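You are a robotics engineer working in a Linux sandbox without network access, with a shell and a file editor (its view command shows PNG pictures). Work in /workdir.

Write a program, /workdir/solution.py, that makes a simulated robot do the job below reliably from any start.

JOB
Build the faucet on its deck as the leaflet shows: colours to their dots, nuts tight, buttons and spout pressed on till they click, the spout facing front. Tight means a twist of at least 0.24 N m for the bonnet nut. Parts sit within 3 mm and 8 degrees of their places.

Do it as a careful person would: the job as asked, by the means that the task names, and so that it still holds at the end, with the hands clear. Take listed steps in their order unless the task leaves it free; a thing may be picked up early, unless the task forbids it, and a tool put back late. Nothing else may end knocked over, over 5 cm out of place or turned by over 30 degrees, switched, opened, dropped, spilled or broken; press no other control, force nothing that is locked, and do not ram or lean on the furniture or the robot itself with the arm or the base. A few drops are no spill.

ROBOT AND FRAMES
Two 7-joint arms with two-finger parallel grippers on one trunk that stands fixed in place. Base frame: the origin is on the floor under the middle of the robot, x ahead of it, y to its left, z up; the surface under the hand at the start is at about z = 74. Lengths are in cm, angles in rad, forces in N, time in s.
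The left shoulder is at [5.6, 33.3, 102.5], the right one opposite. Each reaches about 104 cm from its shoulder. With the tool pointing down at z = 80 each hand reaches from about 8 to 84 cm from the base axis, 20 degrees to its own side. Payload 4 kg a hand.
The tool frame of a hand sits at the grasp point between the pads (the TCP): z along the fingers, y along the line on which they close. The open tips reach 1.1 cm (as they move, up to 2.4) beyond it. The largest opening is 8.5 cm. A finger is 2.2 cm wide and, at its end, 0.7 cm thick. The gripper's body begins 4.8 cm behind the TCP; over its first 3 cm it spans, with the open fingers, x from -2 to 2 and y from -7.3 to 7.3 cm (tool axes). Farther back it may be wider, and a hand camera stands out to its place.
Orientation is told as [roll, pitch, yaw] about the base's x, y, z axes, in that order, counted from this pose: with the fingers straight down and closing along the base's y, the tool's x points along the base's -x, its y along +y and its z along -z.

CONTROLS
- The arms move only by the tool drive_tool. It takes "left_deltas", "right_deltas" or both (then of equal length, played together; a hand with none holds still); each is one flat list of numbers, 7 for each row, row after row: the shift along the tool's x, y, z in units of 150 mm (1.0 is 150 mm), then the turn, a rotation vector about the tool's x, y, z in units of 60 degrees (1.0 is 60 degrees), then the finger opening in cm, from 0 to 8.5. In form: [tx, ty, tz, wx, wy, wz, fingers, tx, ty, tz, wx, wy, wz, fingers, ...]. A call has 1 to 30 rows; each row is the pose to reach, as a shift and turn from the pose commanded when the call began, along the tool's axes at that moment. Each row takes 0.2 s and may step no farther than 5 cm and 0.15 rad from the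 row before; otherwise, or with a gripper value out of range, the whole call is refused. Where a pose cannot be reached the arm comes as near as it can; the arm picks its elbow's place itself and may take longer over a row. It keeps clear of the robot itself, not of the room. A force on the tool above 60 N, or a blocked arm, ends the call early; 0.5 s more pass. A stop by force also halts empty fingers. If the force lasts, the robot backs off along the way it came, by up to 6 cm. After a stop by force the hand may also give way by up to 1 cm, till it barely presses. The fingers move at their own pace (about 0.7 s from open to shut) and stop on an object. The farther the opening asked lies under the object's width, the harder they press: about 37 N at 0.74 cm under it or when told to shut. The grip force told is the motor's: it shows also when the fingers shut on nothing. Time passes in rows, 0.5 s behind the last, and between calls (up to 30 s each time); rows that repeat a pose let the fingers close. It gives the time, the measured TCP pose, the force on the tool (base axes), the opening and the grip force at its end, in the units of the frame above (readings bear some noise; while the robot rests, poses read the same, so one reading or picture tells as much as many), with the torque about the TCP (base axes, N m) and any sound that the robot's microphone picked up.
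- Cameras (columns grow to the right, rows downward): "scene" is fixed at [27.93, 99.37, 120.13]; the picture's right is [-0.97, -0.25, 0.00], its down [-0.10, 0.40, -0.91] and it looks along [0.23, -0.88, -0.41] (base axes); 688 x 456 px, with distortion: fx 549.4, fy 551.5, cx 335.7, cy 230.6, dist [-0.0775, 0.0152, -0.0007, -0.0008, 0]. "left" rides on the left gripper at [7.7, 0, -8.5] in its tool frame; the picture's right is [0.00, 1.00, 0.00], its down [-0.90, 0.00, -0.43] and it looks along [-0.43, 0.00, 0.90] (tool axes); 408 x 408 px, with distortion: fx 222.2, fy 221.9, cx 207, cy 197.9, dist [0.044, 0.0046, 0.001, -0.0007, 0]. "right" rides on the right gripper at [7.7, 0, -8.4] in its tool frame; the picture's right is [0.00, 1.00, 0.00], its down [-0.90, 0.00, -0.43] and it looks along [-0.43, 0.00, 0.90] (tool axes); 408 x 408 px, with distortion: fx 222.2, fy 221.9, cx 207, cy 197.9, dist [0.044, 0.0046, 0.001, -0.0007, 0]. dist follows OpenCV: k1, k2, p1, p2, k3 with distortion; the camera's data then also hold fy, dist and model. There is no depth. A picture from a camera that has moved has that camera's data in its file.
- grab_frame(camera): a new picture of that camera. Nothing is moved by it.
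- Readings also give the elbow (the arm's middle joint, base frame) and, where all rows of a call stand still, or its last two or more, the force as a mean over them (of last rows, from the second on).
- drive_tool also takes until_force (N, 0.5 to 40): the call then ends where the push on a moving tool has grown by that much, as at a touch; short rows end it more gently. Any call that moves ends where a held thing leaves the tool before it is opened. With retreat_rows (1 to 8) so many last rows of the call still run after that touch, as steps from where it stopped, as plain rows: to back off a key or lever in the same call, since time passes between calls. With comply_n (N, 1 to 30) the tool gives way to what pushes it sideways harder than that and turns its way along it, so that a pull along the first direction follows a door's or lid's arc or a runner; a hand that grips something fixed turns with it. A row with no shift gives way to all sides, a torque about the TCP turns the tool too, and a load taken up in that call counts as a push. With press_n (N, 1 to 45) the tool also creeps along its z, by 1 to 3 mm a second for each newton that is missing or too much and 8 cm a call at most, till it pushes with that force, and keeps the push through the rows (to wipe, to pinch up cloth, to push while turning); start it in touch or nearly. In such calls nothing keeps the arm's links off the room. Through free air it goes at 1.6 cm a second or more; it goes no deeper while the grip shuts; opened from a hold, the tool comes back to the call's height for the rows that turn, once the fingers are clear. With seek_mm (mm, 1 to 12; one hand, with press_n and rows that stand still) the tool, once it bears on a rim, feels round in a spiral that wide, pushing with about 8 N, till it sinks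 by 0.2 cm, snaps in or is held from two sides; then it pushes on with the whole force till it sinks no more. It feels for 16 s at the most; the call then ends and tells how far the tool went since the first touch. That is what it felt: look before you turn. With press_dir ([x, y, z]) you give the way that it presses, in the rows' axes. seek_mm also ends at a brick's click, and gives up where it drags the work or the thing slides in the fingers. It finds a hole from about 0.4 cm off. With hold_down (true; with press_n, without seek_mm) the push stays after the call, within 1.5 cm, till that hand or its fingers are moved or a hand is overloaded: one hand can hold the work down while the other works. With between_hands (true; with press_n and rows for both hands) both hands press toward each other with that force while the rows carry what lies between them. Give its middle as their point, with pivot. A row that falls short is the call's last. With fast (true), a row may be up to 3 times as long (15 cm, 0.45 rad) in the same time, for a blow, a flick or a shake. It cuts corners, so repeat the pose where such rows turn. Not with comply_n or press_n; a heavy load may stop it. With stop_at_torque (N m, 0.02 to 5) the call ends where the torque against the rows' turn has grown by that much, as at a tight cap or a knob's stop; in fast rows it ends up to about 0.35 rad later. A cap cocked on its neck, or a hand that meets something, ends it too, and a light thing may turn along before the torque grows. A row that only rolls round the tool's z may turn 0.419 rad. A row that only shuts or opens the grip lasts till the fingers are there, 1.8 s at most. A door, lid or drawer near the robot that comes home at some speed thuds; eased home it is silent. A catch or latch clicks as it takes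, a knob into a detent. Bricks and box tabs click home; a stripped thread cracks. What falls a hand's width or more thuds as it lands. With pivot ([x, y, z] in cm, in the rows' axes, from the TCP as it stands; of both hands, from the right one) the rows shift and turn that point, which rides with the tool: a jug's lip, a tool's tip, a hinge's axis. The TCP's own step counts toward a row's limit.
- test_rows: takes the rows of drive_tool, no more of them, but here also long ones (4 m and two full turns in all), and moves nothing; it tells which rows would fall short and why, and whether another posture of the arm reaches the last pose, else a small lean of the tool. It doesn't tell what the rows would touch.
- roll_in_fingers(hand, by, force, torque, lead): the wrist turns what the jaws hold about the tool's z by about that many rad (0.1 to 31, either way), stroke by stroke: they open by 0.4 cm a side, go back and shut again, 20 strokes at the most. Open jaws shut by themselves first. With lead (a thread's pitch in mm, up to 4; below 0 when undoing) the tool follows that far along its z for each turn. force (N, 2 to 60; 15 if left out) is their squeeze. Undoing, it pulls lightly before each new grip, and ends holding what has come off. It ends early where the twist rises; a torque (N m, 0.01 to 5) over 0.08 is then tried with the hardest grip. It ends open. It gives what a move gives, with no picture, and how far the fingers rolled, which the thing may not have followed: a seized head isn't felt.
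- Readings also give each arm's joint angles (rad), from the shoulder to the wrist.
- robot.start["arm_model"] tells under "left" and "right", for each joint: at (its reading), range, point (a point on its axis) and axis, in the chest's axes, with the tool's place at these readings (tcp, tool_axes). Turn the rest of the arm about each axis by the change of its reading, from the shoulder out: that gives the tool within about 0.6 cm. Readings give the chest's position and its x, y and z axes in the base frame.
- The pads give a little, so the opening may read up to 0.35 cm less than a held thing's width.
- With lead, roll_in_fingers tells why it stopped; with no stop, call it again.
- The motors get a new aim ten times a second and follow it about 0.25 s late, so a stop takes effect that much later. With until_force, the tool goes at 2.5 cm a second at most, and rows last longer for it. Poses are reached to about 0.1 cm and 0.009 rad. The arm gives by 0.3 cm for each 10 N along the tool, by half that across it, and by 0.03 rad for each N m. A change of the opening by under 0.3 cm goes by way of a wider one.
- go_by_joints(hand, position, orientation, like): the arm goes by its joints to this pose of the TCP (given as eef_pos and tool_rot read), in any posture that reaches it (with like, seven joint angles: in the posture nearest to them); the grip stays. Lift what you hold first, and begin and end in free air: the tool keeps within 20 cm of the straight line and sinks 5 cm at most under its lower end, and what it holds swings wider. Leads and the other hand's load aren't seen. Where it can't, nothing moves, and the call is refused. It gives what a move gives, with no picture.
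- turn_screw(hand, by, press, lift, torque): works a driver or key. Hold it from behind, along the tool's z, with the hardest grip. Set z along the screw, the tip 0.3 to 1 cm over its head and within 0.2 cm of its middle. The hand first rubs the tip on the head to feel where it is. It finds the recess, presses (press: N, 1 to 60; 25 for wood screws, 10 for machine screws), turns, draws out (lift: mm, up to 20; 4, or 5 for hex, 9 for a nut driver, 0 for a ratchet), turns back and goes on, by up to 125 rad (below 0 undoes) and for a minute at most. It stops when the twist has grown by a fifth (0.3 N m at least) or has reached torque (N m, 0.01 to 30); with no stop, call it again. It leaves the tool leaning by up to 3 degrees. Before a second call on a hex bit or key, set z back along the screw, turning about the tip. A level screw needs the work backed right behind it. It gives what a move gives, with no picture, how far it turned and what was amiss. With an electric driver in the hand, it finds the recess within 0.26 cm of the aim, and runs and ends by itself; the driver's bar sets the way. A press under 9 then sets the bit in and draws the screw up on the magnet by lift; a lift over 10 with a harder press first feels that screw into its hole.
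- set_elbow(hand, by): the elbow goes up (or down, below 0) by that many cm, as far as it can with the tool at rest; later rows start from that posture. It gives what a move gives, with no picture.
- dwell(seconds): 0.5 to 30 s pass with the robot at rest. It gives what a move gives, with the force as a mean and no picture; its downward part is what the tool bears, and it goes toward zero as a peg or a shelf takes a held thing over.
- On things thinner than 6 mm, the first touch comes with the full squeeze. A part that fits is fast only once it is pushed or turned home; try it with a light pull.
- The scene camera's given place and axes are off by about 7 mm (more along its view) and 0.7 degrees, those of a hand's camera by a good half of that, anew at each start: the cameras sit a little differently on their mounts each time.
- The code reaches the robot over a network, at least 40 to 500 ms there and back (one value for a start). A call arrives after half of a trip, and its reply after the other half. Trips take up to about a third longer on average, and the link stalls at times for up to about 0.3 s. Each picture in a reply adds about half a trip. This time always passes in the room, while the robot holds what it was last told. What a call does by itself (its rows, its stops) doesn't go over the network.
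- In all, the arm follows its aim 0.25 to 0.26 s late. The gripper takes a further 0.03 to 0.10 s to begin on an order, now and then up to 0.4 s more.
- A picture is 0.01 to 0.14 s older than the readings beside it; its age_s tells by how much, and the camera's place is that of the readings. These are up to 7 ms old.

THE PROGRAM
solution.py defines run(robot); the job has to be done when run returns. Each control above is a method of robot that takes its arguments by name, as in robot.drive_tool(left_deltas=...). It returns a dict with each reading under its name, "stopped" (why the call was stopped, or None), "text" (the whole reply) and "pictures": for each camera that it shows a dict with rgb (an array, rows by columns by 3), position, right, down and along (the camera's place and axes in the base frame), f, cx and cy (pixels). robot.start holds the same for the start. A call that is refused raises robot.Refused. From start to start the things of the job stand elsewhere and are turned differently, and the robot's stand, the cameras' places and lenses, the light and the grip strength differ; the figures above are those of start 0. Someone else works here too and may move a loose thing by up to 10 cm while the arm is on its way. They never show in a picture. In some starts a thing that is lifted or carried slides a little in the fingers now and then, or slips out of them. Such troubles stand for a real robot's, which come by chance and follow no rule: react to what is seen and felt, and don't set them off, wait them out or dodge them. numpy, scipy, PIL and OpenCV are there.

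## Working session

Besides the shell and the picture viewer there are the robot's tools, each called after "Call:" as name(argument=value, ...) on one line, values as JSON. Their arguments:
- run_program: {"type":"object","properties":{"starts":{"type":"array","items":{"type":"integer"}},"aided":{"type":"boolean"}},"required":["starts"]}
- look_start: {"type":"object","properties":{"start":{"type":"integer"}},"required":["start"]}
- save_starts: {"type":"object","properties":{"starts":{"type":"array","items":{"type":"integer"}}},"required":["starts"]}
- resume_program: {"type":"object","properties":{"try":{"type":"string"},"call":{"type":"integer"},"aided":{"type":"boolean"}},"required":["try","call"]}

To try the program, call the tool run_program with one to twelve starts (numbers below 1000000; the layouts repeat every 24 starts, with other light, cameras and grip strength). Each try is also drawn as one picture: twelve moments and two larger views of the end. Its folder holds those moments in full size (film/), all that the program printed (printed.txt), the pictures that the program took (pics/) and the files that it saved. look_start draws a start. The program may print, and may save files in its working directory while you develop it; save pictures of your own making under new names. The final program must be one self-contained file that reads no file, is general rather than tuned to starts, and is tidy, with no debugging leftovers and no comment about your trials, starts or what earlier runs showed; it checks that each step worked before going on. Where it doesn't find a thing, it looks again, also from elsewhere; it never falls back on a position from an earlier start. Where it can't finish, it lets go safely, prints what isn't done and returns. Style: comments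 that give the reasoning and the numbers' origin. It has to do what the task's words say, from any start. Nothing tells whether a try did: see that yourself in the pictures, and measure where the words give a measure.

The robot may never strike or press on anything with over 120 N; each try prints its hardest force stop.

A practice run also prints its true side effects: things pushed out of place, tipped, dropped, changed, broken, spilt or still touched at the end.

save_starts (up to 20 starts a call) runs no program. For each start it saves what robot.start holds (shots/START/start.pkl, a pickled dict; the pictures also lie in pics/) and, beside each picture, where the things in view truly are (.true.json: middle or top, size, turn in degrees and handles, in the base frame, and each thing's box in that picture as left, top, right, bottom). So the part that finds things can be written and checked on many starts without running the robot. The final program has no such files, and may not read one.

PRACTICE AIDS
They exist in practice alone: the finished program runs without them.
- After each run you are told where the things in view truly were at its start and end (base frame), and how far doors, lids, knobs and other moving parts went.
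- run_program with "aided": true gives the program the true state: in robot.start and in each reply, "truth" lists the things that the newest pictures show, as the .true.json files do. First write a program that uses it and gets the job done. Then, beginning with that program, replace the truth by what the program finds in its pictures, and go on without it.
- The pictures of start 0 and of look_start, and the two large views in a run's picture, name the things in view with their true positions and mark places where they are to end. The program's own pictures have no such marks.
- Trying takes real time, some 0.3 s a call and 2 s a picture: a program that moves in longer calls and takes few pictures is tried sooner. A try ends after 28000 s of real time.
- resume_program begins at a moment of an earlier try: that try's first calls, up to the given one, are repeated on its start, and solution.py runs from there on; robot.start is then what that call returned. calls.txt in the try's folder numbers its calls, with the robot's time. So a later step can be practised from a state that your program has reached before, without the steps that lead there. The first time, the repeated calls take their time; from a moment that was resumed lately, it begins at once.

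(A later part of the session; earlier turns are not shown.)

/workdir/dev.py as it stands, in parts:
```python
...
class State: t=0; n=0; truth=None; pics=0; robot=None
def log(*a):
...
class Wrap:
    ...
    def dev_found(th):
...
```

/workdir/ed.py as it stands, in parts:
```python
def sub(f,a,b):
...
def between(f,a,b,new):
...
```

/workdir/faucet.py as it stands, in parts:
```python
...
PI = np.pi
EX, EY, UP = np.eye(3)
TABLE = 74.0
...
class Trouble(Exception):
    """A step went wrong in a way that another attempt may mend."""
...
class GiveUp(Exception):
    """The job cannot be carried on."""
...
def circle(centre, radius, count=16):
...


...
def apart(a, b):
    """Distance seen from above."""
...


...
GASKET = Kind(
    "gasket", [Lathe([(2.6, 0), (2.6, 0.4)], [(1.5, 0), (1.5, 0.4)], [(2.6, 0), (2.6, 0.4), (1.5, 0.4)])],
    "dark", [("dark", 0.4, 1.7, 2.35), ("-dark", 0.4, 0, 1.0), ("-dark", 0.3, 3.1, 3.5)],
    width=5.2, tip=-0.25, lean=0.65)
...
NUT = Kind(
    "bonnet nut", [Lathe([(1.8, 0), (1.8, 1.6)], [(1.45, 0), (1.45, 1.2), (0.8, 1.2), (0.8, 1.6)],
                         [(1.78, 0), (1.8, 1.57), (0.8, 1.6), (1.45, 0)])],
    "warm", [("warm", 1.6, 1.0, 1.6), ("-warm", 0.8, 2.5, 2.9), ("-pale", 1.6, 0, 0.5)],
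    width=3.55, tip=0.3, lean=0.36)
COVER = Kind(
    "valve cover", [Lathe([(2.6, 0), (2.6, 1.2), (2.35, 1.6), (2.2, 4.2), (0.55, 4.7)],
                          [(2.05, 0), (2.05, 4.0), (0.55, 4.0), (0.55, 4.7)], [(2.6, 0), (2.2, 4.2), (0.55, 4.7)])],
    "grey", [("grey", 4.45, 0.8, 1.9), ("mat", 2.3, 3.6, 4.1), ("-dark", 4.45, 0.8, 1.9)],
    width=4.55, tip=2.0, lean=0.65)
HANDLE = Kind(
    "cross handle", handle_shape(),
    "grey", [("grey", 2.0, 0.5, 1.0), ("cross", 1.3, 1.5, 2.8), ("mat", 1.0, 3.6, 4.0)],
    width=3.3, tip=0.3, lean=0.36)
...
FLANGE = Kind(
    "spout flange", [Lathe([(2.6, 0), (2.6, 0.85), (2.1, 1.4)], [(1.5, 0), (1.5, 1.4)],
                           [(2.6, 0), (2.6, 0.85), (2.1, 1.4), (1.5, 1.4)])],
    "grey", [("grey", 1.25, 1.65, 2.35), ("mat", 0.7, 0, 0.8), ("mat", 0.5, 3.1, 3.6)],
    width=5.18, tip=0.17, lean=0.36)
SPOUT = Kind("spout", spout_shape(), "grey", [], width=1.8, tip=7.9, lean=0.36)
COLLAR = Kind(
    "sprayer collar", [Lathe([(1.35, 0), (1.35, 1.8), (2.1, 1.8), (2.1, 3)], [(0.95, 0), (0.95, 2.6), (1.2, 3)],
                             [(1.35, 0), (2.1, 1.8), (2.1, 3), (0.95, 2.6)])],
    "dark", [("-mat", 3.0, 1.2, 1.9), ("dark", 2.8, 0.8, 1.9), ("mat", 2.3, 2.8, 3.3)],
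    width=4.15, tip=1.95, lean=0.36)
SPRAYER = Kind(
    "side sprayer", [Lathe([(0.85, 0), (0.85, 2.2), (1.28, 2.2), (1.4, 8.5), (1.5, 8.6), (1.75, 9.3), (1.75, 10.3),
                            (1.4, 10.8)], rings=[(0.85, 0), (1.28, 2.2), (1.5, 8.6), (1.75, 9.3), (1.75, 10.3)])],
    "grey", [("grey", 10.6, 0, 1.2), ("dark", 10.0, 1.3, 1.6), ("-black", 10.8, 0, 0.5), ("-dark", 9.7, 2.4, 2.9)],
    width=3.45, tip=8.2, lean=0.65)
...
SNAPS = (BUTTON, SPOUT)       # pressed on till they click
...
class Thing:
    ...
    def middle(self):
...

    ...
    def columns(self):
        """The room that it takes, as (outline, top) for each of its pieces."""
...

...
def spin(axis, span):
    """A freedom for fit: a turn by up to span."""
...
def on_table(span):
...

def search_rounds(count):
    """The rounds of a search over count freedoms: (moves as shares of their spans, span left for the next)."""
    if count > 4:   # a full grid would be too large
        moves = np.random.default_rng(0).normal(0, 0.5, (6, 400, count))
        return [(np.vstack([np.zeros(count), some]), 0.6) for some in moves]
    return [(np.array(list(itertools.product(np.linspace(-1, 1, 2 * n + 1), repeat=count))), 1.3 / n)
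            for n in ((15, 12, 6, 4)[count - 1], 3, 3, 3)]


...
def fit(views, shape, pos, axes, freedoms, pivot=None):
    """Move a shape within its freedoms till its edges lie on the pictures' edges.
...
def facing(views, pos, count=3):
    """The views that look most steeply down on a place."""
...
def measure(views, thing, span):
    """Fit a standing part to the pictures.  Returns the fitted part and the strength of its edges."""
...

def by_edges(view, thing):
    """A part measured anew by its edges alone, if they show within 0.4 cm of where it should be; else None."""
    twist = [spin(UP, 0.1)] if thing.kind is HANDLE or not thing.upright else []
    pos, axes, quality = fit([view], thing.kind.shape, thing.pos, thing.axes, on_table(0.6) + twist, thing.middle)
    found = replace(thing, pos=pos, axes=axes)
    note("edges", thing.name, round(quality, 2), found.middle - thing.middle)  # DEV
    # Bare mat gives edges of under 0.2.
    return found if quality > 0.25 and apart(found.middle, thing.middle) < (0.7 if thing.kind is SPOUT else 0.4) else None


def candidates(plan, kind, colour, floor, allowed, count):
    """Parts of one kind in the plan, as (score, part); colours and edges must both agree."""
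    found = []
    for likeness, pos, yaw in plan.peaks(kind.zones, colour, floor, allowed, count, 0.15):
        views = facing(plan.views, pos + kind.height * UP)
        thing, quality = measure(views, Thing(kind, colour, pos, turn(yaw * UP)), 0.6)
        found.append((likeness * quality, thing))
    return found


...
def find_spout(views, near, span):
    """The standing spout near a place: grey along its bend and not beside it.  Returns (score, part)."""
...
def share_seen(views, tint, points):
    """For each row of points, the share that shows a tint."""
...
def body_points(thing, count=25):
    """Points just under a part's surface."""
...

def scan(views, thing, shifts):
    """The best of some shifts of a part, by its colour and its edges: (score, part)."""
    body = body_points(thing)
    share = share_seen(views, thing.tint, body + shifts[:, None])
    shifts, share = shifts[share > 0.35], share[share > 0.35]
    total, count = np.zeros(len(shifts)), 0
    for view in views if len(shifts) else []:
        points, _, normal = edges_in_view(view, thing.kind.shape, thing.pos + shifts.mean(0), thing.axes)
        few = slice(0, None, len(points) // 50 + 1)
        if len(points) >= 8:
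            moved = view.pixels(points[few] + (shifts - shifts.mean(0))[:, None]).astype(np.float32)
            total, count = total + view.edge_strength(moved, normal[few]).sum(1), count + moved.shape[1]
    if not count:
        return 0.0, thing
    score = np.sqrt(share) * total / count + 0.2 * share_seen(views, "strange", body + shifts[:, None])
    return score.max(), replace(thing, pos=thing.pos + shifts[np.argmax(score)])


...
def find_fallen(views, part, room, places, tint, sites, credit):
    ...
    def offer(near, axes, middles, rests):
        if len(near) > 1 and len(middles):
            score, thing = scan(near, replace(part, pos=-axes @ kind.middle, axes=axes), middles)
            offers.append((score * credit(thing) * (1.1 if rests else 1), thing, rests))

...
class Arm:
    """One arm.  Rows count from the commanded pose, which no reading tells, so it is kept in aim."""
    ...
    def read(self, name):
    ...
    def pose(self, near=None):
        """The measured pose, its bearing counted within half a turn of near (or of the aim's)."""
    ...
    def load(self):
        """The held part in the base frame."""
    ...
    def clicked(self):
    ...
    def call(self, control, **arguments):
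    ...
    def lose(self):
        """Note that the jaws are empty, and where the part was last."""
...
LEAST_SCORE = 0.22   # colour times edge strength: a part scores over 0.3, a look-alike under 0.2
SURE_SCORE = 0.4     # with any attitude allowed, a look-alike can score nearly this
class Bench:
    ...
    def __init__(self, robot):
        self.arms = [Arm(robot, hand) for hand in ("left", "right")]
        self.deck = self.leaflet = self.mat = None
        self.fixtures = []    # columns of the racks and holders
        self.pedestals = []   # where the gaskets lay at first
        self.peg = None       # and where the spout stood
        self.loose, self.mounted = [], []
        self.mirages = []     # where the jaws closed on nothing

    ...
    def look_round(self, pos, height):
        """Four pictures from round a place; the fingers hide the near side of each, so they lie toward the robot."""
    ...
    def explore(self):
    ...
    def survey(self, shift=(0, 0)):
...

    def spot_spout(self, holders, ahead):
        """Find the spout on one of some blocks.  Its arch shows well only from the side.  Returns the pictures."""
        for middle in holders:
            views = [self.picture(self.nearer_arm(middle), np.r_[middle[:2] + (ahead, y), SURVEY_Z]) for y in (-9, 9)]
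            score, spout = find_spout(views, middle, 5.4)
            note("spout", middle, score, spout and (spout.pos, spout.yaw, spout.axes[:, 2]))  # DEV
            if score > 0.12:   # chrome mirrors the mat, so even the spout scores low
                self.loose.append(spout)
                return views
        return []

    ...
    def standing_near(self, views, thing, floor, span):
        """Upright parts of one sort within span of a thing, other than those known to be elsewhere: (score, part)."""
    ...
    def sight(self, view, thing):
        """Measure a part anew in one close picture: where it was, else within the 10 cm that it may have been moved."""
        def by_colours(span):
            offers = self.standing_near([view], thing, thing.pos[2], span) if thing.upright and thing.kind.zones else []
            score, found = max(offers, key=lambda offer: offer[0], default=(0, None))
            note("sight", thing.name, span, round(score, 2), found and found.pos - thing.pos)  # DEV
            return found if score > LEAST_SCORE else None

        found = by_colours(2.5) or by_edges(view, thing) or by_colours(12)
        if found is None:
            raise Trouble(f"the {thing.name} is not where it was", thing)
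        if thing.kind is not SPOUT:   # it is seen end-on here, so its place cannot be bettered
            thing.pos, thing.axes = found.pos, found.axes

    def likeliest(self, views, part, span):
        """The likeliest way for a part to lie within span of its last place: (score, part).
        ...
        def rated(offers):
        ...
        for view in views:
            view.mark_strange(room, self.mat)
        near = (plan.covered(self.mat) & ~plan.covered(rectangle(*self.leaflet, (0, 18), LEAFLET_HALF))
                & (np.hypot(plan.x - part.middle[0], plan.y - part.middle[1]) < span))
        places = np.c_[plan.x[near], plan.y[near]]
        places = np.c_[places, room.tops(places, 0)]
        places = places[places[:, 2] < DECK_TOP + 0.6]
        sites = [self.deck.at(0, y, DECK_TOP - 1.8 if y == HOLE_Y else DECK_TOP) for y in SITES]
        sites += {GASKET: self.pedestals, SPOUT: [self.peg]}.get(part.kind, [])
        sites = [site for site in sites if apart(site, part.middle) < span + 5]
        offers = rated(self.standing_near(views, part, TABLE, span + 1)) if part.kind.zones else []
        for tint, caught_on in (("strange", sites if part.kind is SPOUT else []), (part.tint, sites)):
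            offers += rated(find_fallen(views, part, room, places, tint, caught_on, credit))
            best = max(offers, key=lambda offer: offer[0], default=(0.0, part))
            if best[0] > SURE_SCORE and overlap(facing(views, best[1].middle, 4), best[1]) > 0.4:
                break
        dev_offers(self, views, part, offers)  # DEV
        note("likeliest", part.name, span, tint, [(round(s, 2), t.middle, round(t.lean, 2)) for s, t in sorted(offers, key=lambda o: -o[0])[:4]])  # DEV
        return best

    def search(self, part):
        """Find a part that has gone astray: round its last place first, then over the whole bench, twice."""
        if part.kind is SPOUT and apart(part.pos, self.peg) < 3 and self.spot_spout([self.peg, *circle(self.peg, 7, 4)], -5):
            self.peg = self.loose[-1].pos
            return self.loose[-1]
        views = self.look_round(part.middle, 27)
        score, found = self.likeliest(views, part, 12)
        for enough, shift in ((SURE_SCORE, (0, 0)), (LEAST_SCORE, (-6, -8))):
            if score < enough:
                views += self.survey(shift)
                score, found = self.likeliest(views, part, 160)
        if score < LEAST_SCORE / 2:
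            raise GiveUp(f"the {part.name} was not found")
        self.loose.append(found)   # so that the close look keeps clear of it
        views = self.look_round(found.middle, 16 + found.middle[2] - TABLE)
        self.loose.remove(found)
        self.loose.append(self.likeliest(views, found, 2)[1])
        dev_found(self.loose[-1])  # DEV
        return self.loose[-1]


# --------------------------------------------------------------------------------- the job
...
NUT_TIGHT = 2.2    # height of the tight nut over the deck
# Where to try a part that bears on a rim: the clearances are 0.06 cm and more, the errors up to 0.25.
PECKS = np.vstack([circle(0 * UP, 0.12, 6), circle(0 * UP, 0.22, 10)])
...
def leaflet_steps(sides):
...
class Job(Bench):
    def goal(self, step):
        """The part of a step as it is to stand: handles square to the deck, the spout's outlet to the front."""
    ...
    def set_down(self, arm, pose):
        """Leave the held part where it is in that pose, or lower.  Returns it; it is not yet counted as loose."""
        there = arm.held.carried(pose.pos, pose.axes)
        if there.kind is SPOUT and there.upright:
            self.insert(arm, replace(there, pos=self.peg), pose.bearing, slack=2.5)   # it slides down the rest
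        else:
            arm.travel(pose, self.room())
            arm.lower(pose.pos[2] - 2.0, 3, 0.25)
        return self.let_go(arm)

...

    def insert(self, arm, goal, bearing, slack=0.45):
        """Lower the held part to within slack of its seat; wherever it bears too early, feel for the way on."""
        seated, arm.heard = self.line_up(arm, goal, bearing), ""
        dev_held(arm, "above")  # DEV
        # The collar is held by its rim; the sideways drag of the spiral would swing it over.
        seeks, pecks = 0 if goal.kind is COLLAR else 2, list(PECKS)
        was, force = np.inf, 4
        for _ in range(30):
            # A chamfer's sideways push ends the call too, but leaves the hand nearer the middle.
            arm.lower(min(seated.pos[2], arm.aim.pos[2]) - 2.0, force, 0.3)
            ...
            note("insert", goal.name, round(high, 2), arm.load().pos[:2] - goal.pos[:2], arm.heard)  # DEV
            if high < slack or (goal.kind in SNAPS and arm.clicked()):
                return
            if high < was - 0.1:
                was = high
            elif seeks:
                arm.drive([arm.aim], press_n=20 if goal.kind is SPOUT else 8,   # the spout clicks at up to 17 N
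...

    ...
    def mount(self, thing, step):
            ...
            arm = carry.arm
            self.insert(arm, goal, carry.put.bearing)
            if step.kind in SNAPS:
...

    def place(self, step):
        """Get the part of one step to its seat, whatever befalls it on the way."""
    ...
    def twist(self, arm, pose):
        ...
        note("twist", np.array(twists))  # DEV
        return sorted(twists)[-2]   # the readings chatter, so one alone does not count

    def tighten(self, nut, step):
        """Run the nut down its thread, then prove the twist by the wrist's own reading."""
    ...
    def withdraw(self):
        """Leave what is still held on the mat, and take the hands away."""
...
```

View /workdir/v/a.png

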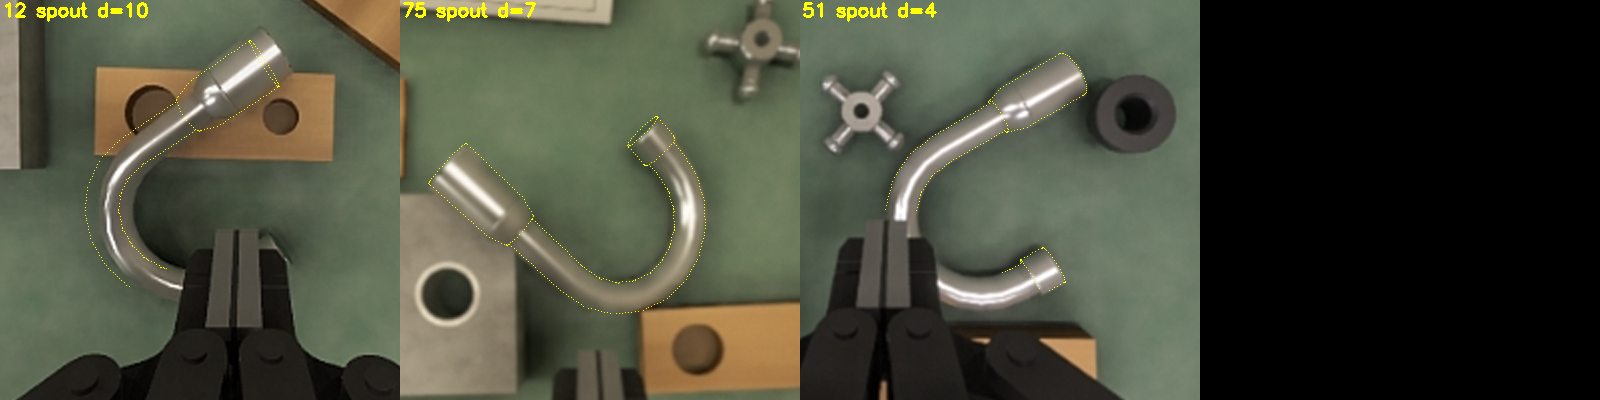

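```bash
cd /workdir && cat > e1.py <<'E'
from ed import *
sub('src/d_find2.py','''def scan(views, thing, shifts):
    """The best of some shifts of a part, by its colour and its edges: (score, part)."""
    body = body_points(thing)
    share = share_seen(views, thing.tint, body + shifts[:, None])
    shifts, share = shifts[share > 0.35], share[share > 0.35]
''','''def scan(views, thing, shifts, tint):
    """The best of those shifts of a part in which it shows a tint, by its colour and its edges: (score, part)."""
    body = body_points(thing)
    for name in dict.fromkeys((tint, thing.tint)):
        share = share_seen(views, name, body + shifts[:, None]) if len(shifts) else np.zeros(0)
        shifts, share = shifts[share > 0.35], share[share > 0.35]
''')
sub('src/d_find2.py','axes=axes), middles)','axes=axes), middles, tint)')
between('src/d_find.py','def by_edges','def candidates','''def by_edges(view, thing):
    """A part measured anew by its edges alone, if they show within 0.4 cm of where it should be; else None."""
    twist = [spin(UP, 0.1)] if thing.kind is HANDLE or not thing.upright else []
    pos, axes, quality = fit([view], thing.kind.shape, thing.pos, thing.axes, on_table(0.6) + twist, thing.middle)
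    found = replace(thing, pos=pos, axes=axes)
    note("edges", thing.name, round(quality, 2), found.middle - thing.middle)  # DEV
    if quality < 0.2:   # bare mat gives less
        return None
    if thing.kind is SPOUT and thing.upright:   # the hand sees it end-on, so its place cannot be bettered
        return thing
    return found if apart(found.middle, thing.middle) < 0.4 and (quality > 0.25 or not thing.upright) else None


''')
sub('src/g_bench.py','''        if thing.kind is not SPOUT:   # it is seen end-on here, so its place cannot be bettered
            thing.pos, thing.axes = found.pos, found.axes
''','''        thing.pos, thing.axes = found.pos, found.axes
''')
sub('src/g_bench.py','''            note("sight", thing.name, span, round(score, 2), found and found.pos - thing.pos)  # DEV''','''            offers and note("sight", thing.name, span, round(score, 2), found and found.pos - thing.pos)  # DEV''')
sub('src/g_bench.py','''        sites += {GASKET: self.pedestals, SPOUT: [self.peg]}.get(part.kind, [])
        sites = [site for site in sites if apart(site, part.middle) < span + 5]
        offers = rated(self.standing_near(views, part, TABLE, span + 1)) if part.kind.zones else []
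        for tint, caught_on in (("strange", sites if part.kind is SPOUT else []), (part.tint, sites)):
''','''        sites += self.pedestals if part.kind is GASKET else []
        sites = [site for site in sites if apart(site, part.middle) < span + part.kind.reach]
        if part.kind is SPOUT:
            spout = find_spout(views, self.peg, 0.6)[1]
            offers = rated([measure(facing(views, spout.middle, 4), spout, 0.3)[::-1]]) if spout else []
        else:
            offers = rated(self.standing_near(views, part, TABLE, span + 1))
        for tint, caught_on in (("strange", []), (part.tint, sites)):
''')
between('src/g_bench.py','    def search',None,'''    def search(self, part):
        """Find a part that has gone astray: round its last place first, then over the whole bench, twice."""
        views = self.look_round(part.middle, max(27, 23 + part.kind.height))
        score, found = self.likeliest(views, part, 20)
        for enough, shift in ((SURE_SCORE, (0, 0)), (LEAST_SCORE, (-6, -8))):
            if score < enough:
                views += self.survey(shift)
                score, found = self.likeliest(views, part, 160)
        if score < LEAST_SCORE / 2:
            raise GiveUp(f"the {part.name} was not found")
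        self.loose.append(found)   # so that the close look keeps clear of it
        views = self.look_round(found.middle, 15 + found.middle[2] - TABLE + max(found.kind.reach - 2, 0))
        self.loose.remove(found)
        close_score, close = self.likeliest(views, found, 2)
        if close_score < 0.5 * score:
            self.mirages.append(found.middle)
            raise Trouble(f"a close look does not show the {part.name}", part)
        self.loose.append(close)
        dev_found(close)  # DEV
        return close
''')
sub('src/g_bench.py','''    def spot_spout(self, holders, ahead):''','''    def spot_spout(self, holders, ahead):''')
sub('src/g_bench.py','self.mirages = []     # where the jaws closed on nothing','self.mirages = []     # where a part seemed to be, but was not')
sub('src/h_job.py','''        return sorted(twists)[-2]   # the readings chatter, so one alone does not count''','''        return max(twists) - 0.06   # twice the readings' scatter''')
sub('src/h_job.py','''    def insert(self, arm, goal, bearing, slack=0.45):
        """Lower the held part to within slack of its seat; wherever it bears too early, feel for the way on."""''','''    def insert(self, arm, goal, bearing, guided):
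        """Lower the held part to its seat; wherever it bears higher than guided over that, feel for the way on."""''')
sub('src/h_job.py','''            if high < slack or (goal.kind in SNAPS and arm.clicked()):
                return
            if high < was - 0.1:
                was = high
''','''            # It may have slid down in the jaws, so it counts as seated from 0.45 cm higher.
            if high < 0.45 or (goal.kind in SNAPS and arm.clicked()):
                return
            if high < was - 0.1:
                was = high
            elif high < guided:
                return
''')
sub('src/h_job.py','pose.bearing, slack=2.5)   # it slides down the rest','pose.bearing, 2.5)')
sub('src/h_job.py','self.insert(arm, goal, carry.put.bearing)','self.insert(arm, goal, carry.put.bearing, GUIDED.get(step.kind, 0))')
sub('src/h_job.py','''# Where to try a part''','''# The loose-fitting parts fall home by themselves from this height; what could stop them is 0.8 cm or more above it.
GUIDED = {GASKET: 2.0, COVER: 2.5, FLANGE: 1.6, COLLAR: 1.0, SPRAYER: 1.6}
# Where to try a part''')
E
python3 e1.py; sh build.sh
cat > wrapper_drop.py <<'E'
import sys,os
sys.path.insert(0,'/workdir')
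import cv2; cv2.setNumThreads(1)
import dev, faucet as F, numpy as np, pickle
from faucet import *
from dev import log
ONLY=os.environ.get('ONLY')
exec(open('/workdir/dropcfg.py').read())
class J(Job):
    def pick(s,thing,planner):
        c=Job.pick(s,thing,planner)
        if s.doom: c.arm.doom=int(s.rng.integers(5,13)); s.doom=False
        return c
    def search(s,part):
        first=dev.State.n; st=s.state(part)
        try: return Job.search(s,part)
        finally: pickle.dump(dict(st,range=(first,dev.State.n)),open('search%04d.pkl'%first,'wb'))
    def state(j,lost): return dict(peg=j.peg,deck=(j.deck.pos,j.deck.yaw,j.deck.sides),leaflet=j.leaflet,mat=j.mat,fixtures=j.fixtures,pedestals=j.pedestals,loose=[(t.kind.name,t.colour,t.pos,t.axes) for t in j.loose],mounted=[(t.kind.name,t.colour,t.pos,t.axes) for t in j.mounted],lost=(lost.kind.name,lost.colour,lost.pos,lost.axes))
    def mount(s,thing,step):
        if s.skip and not s.doom: log('!ready, not mounted',thing.name); s.loose.remove(thing); s.fixtures=s.fixtures+thing.columns(); return
        Job.mount(s,thing,step)
drive0=Arm.drive
def drive(arm,poses,**o):
    n=getattr(arm,'doom',0)
    if n and arm.held and not o:
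        if len(poses)<=n+2: arm.doom=max(1,n-len(poses)); 
        if len(poses)>n+2 or (n==1 and len(poses)>3):
            arm.doom=0; poses=poses[:n+2]; rows=[]; org,A=arm.aim.pos,arm.aim.axes; w=min(8.5,arm.read('width')+1.5)
            for i,p in enumerate(poses):
                rows+=[*((p.pos-org)@A/15),*(Rotation.from_matrix(A.T@p.axes).as_rotvec()/(PI/3)),arm.opening if i<len(poses)-3 else w]
            arm.call('drive_tool',**{arm.hand+'_deltas':[float(x) for x in rows]}); arm.aim=arm.pose(); arm.opening=w
            log('!DROP',arm.held.name,arm.load().pos); raise arm.lose()
    return drive0(arm,poses,**o)
Arm.drive=drive
def drops(robot):
    j=J(robot); j.explore(); j.rng=np.random.default_rng(int(abs(j.deck.pos[1])*100)+SEED); failed=set(); done=set()
    for step in leaflet_steps(j.deck.sides):
        j.mirages.clear(); [a.balked.clear() for a in j.arms]
        j.doom=step.kind.name.split()[-1] in KINDS and step.kind not in done; done.add(step.kind)
        j.skip=step.site in failed or not MOUNT
        if j.skip and not j.doom: continue
        t=dev.State.t
        try:
            j.place(step)
            if step.kind is NUT and not j.skip: j.tighten(j.mounted[-1],step)
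            log('!STEP ok',step,'%.0f s'%(dev.State.t-t))
        except Exception as e:
            log('!STEP FAILED',step,e if isinstance(e,GiveUp) else __import__('traceback').format_exc()); failed.add(step.site); j.withdraw()
            for t in dev.State.truth:
                if step.kind.name in t['name'] and all(apart(t['centre'],o.middle)>1 for o in j.loose+j.mounted): j.fixtures=j.fixtures+[(circle(np.array(t['centre']),max(t['size'])/2),t['foot_top_z'][1])]
        for a in j.arms: a.doom=0
    j.withdraw()
def run(robot): dev.run(robot,drops)
E
cat > dropcfg.py <<'E'
SEED=0; MOUNT=False
KINDS='gasket cartridge nut cover handle button bush flange spout collar sprayer'.split()
E
cp wrapper_drop.py solution.py
```

```text
(no output)
```

Call:
run_program(starts=[22,23], aided=true)

```text
start 22: the program ran to its end; ended at 3676 s after 1228 calls; force stops 0; side effects: none; picture: runs/021_start22/film.png
truly, at the start (base frame, cm): faucet display deck middle [57.5, 1.5, 78.7], turned -90.0 degrees; base gasket middle [72.0, 12.8, 75.6], turned -96.0 degrees; base gasket middle [71.0, 4.0, 75.6], turned -96.0 degrees; base gasket middle [70.1, -4.7, 75.6], turned -96.0 degrees; red cartridge middle [71.9, 27.2, 77.6], turned 175.0 degrees; valve cover middle [39.8, 27.0, 76.3], turned 151.0 degrees; cross handle middle [69.5, -19.9, 75.0], turned -51.0 degrees; blue cartridge middle [44.6, 7.3, 77.6], turned -128.0 degrees; valve cover middle [68.6, 35.2, 76.3], turned 85.0 degrees; cross handle middle [41.9, -29.7, 75.0], turned 22.0 degrees; spout flange middle [72.1, -34.8, 74.7], turned 38.0 degrees; swivel bush middle [89.0, -27.6, 75.0], turned 159.0 degrees; sprayer collar middle [45.1, -19.3, 75.5], turned -120.0 degrees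; side sprayer middle [40.6, -9.0, 79.4], turned 16.0 degrees; bonnet nut middle [60.6, 37.8, 74.8], turned 93.0 degrees; red index button middle [79.4, 44.5, 74.7], turned 39.0 degrees
truly, at the end (base frame, cm): faucet display deck middle [57.5, 1.5, 78.7], turned -90.0 degrees; base gasket middle [57.5, 15.7, 77.6], turned -111.0 degrees; base gasket middle [71.0, 4.0, 75.6], turned -96.0 degrees; base gasket middle [70.1, -4.7, 75.6], turned -96.0 degrees; cross handle middle [69.6, -19.9, 75.0], turned -53.0 degrees; valve cover middle [68.6, 35.2, 76.3], turned 85.0 degrees; cross handle middle [42.5, -32.0, 75.0], turned 6.0 degrees; spout flange middle [36.1, -20.9, 74.7], turned 126.0 degrees; swivel bush middle [66.7, -11.2, 75.0], turned 104.0 degrees; sprayer collar middle [48.2, -13.0, 75.8], turned -130.0 degrees; side sprayer middle [48.2, -7.0, 77.2], turned -77.0 degrees; red index button middle [73.9, 37.0, 74.7], turned 34.0 degrees; bonnet nut middle [63.6, 25.7, 74.8], turned 69.0 degrees; blue index button middle [67.2, 41.9, 74.7], turned 113.0 degrees; gooseneck spout middle [52.5, -22.4, 75.2], turned -169.0 degrees; spout holder middle [55.9, -42.5, 76.3], turned -105.0 degrees

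start 23: the program ran to its end; ended at 3385 s after 1198 calls; force stops 0; side effects: none; picture: runs/021_start23/film.png
truly, at the start (base frame, cm): faucet display deck middle [54.7, -7.5, 78.7], turned -95.0 degrees; base gasket middle [69.3, 4.5, 75.6], turned -93.0 degrees; base gasket middle [68.9, -4.3, 75.6], turned -93.0 degrees; base gasket middle [68.5, -13.0, 75.6], turned -93.0 degrees; red cartridge middle [76.3, 31.7, 77.6], turned -6.0 degrees; valve cover middle [57.8, 43.3, 76.3], turned -90.0 degrees; cross handle middle [68.6, -62.3, 75.0], turned -52.0 degrees; blue cartridge middle [43.4, 17.9, 77.6], turned 12.0 degrees; valve cover middle [82.3, 26.3, 76.3], turned 98.0 degrees; cross handle middle [71.2, -40.0, 75.0], turned -67.0 degrees; spout flange middle [61.8, -44.4, 74.7], turned -85.0 degrees; swivel bush middle [50.1, -58.7, 75.0], turned -61.0 degrees; sprayer collar middle [65.8, -31.5, 75.5], turned 153.0 degrees; side sprayer middle [43.8, -42.3, 79.4], turned -152.0 degrees; bonnet nut middle [65.8, 26.9, 74.8], turned 92.0 degrees; red index button middle [67.5, 37.6, 74.7], turned 86.0 degrees
truly, at the end (base frame, cm): faucet display deck middle [54.7, -7.5, 78.7], turned -95.0 degrees; base gasket middle [69.3, 4.5, 75.6], turned -93.0 degrees; base gasket middle [68.9, -4.3, 75.6], turned -93.0 degrees; base gasket middle [59.3, 1.5, 77.6], turned -90.0 degrees; red cartridge middle [67.3, 20.0, 77.6], turned -27.0 degrees; valve cover middle [57.5, 35.4, 76.3], turned -106.0 degrees; cross handle middle [69.1, -65.1, 75.0], turned -62.0 degrees; blue cartridge middle [43.4, 17.9, 77.6], turned 12.0 degrees; valve cover middle [82.3, 26.3, 76.3], turned 98.0 degrees; spout flange middle [39.2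, -12.1, 74.7], turned -36.0 degrees; swivel bush middle [46.7, -42.1, 75.0], turned -134.0 degrees; sprayer collar middle [45.0, 9.0, 75.5], turned 0.0 degrees; side sprayer middle [36.0, -2.9, 79.4], turned -16.0 degrees; bonnet nut middle [60.9, 20.0, 74.8], turned 168.0 degrees; red index button middle [64.5, 31.7, 74.7], turned 76.0 degrees; bonnet nut middle [71.8, 15.6, 74.8], turned -36.0 degrees
```

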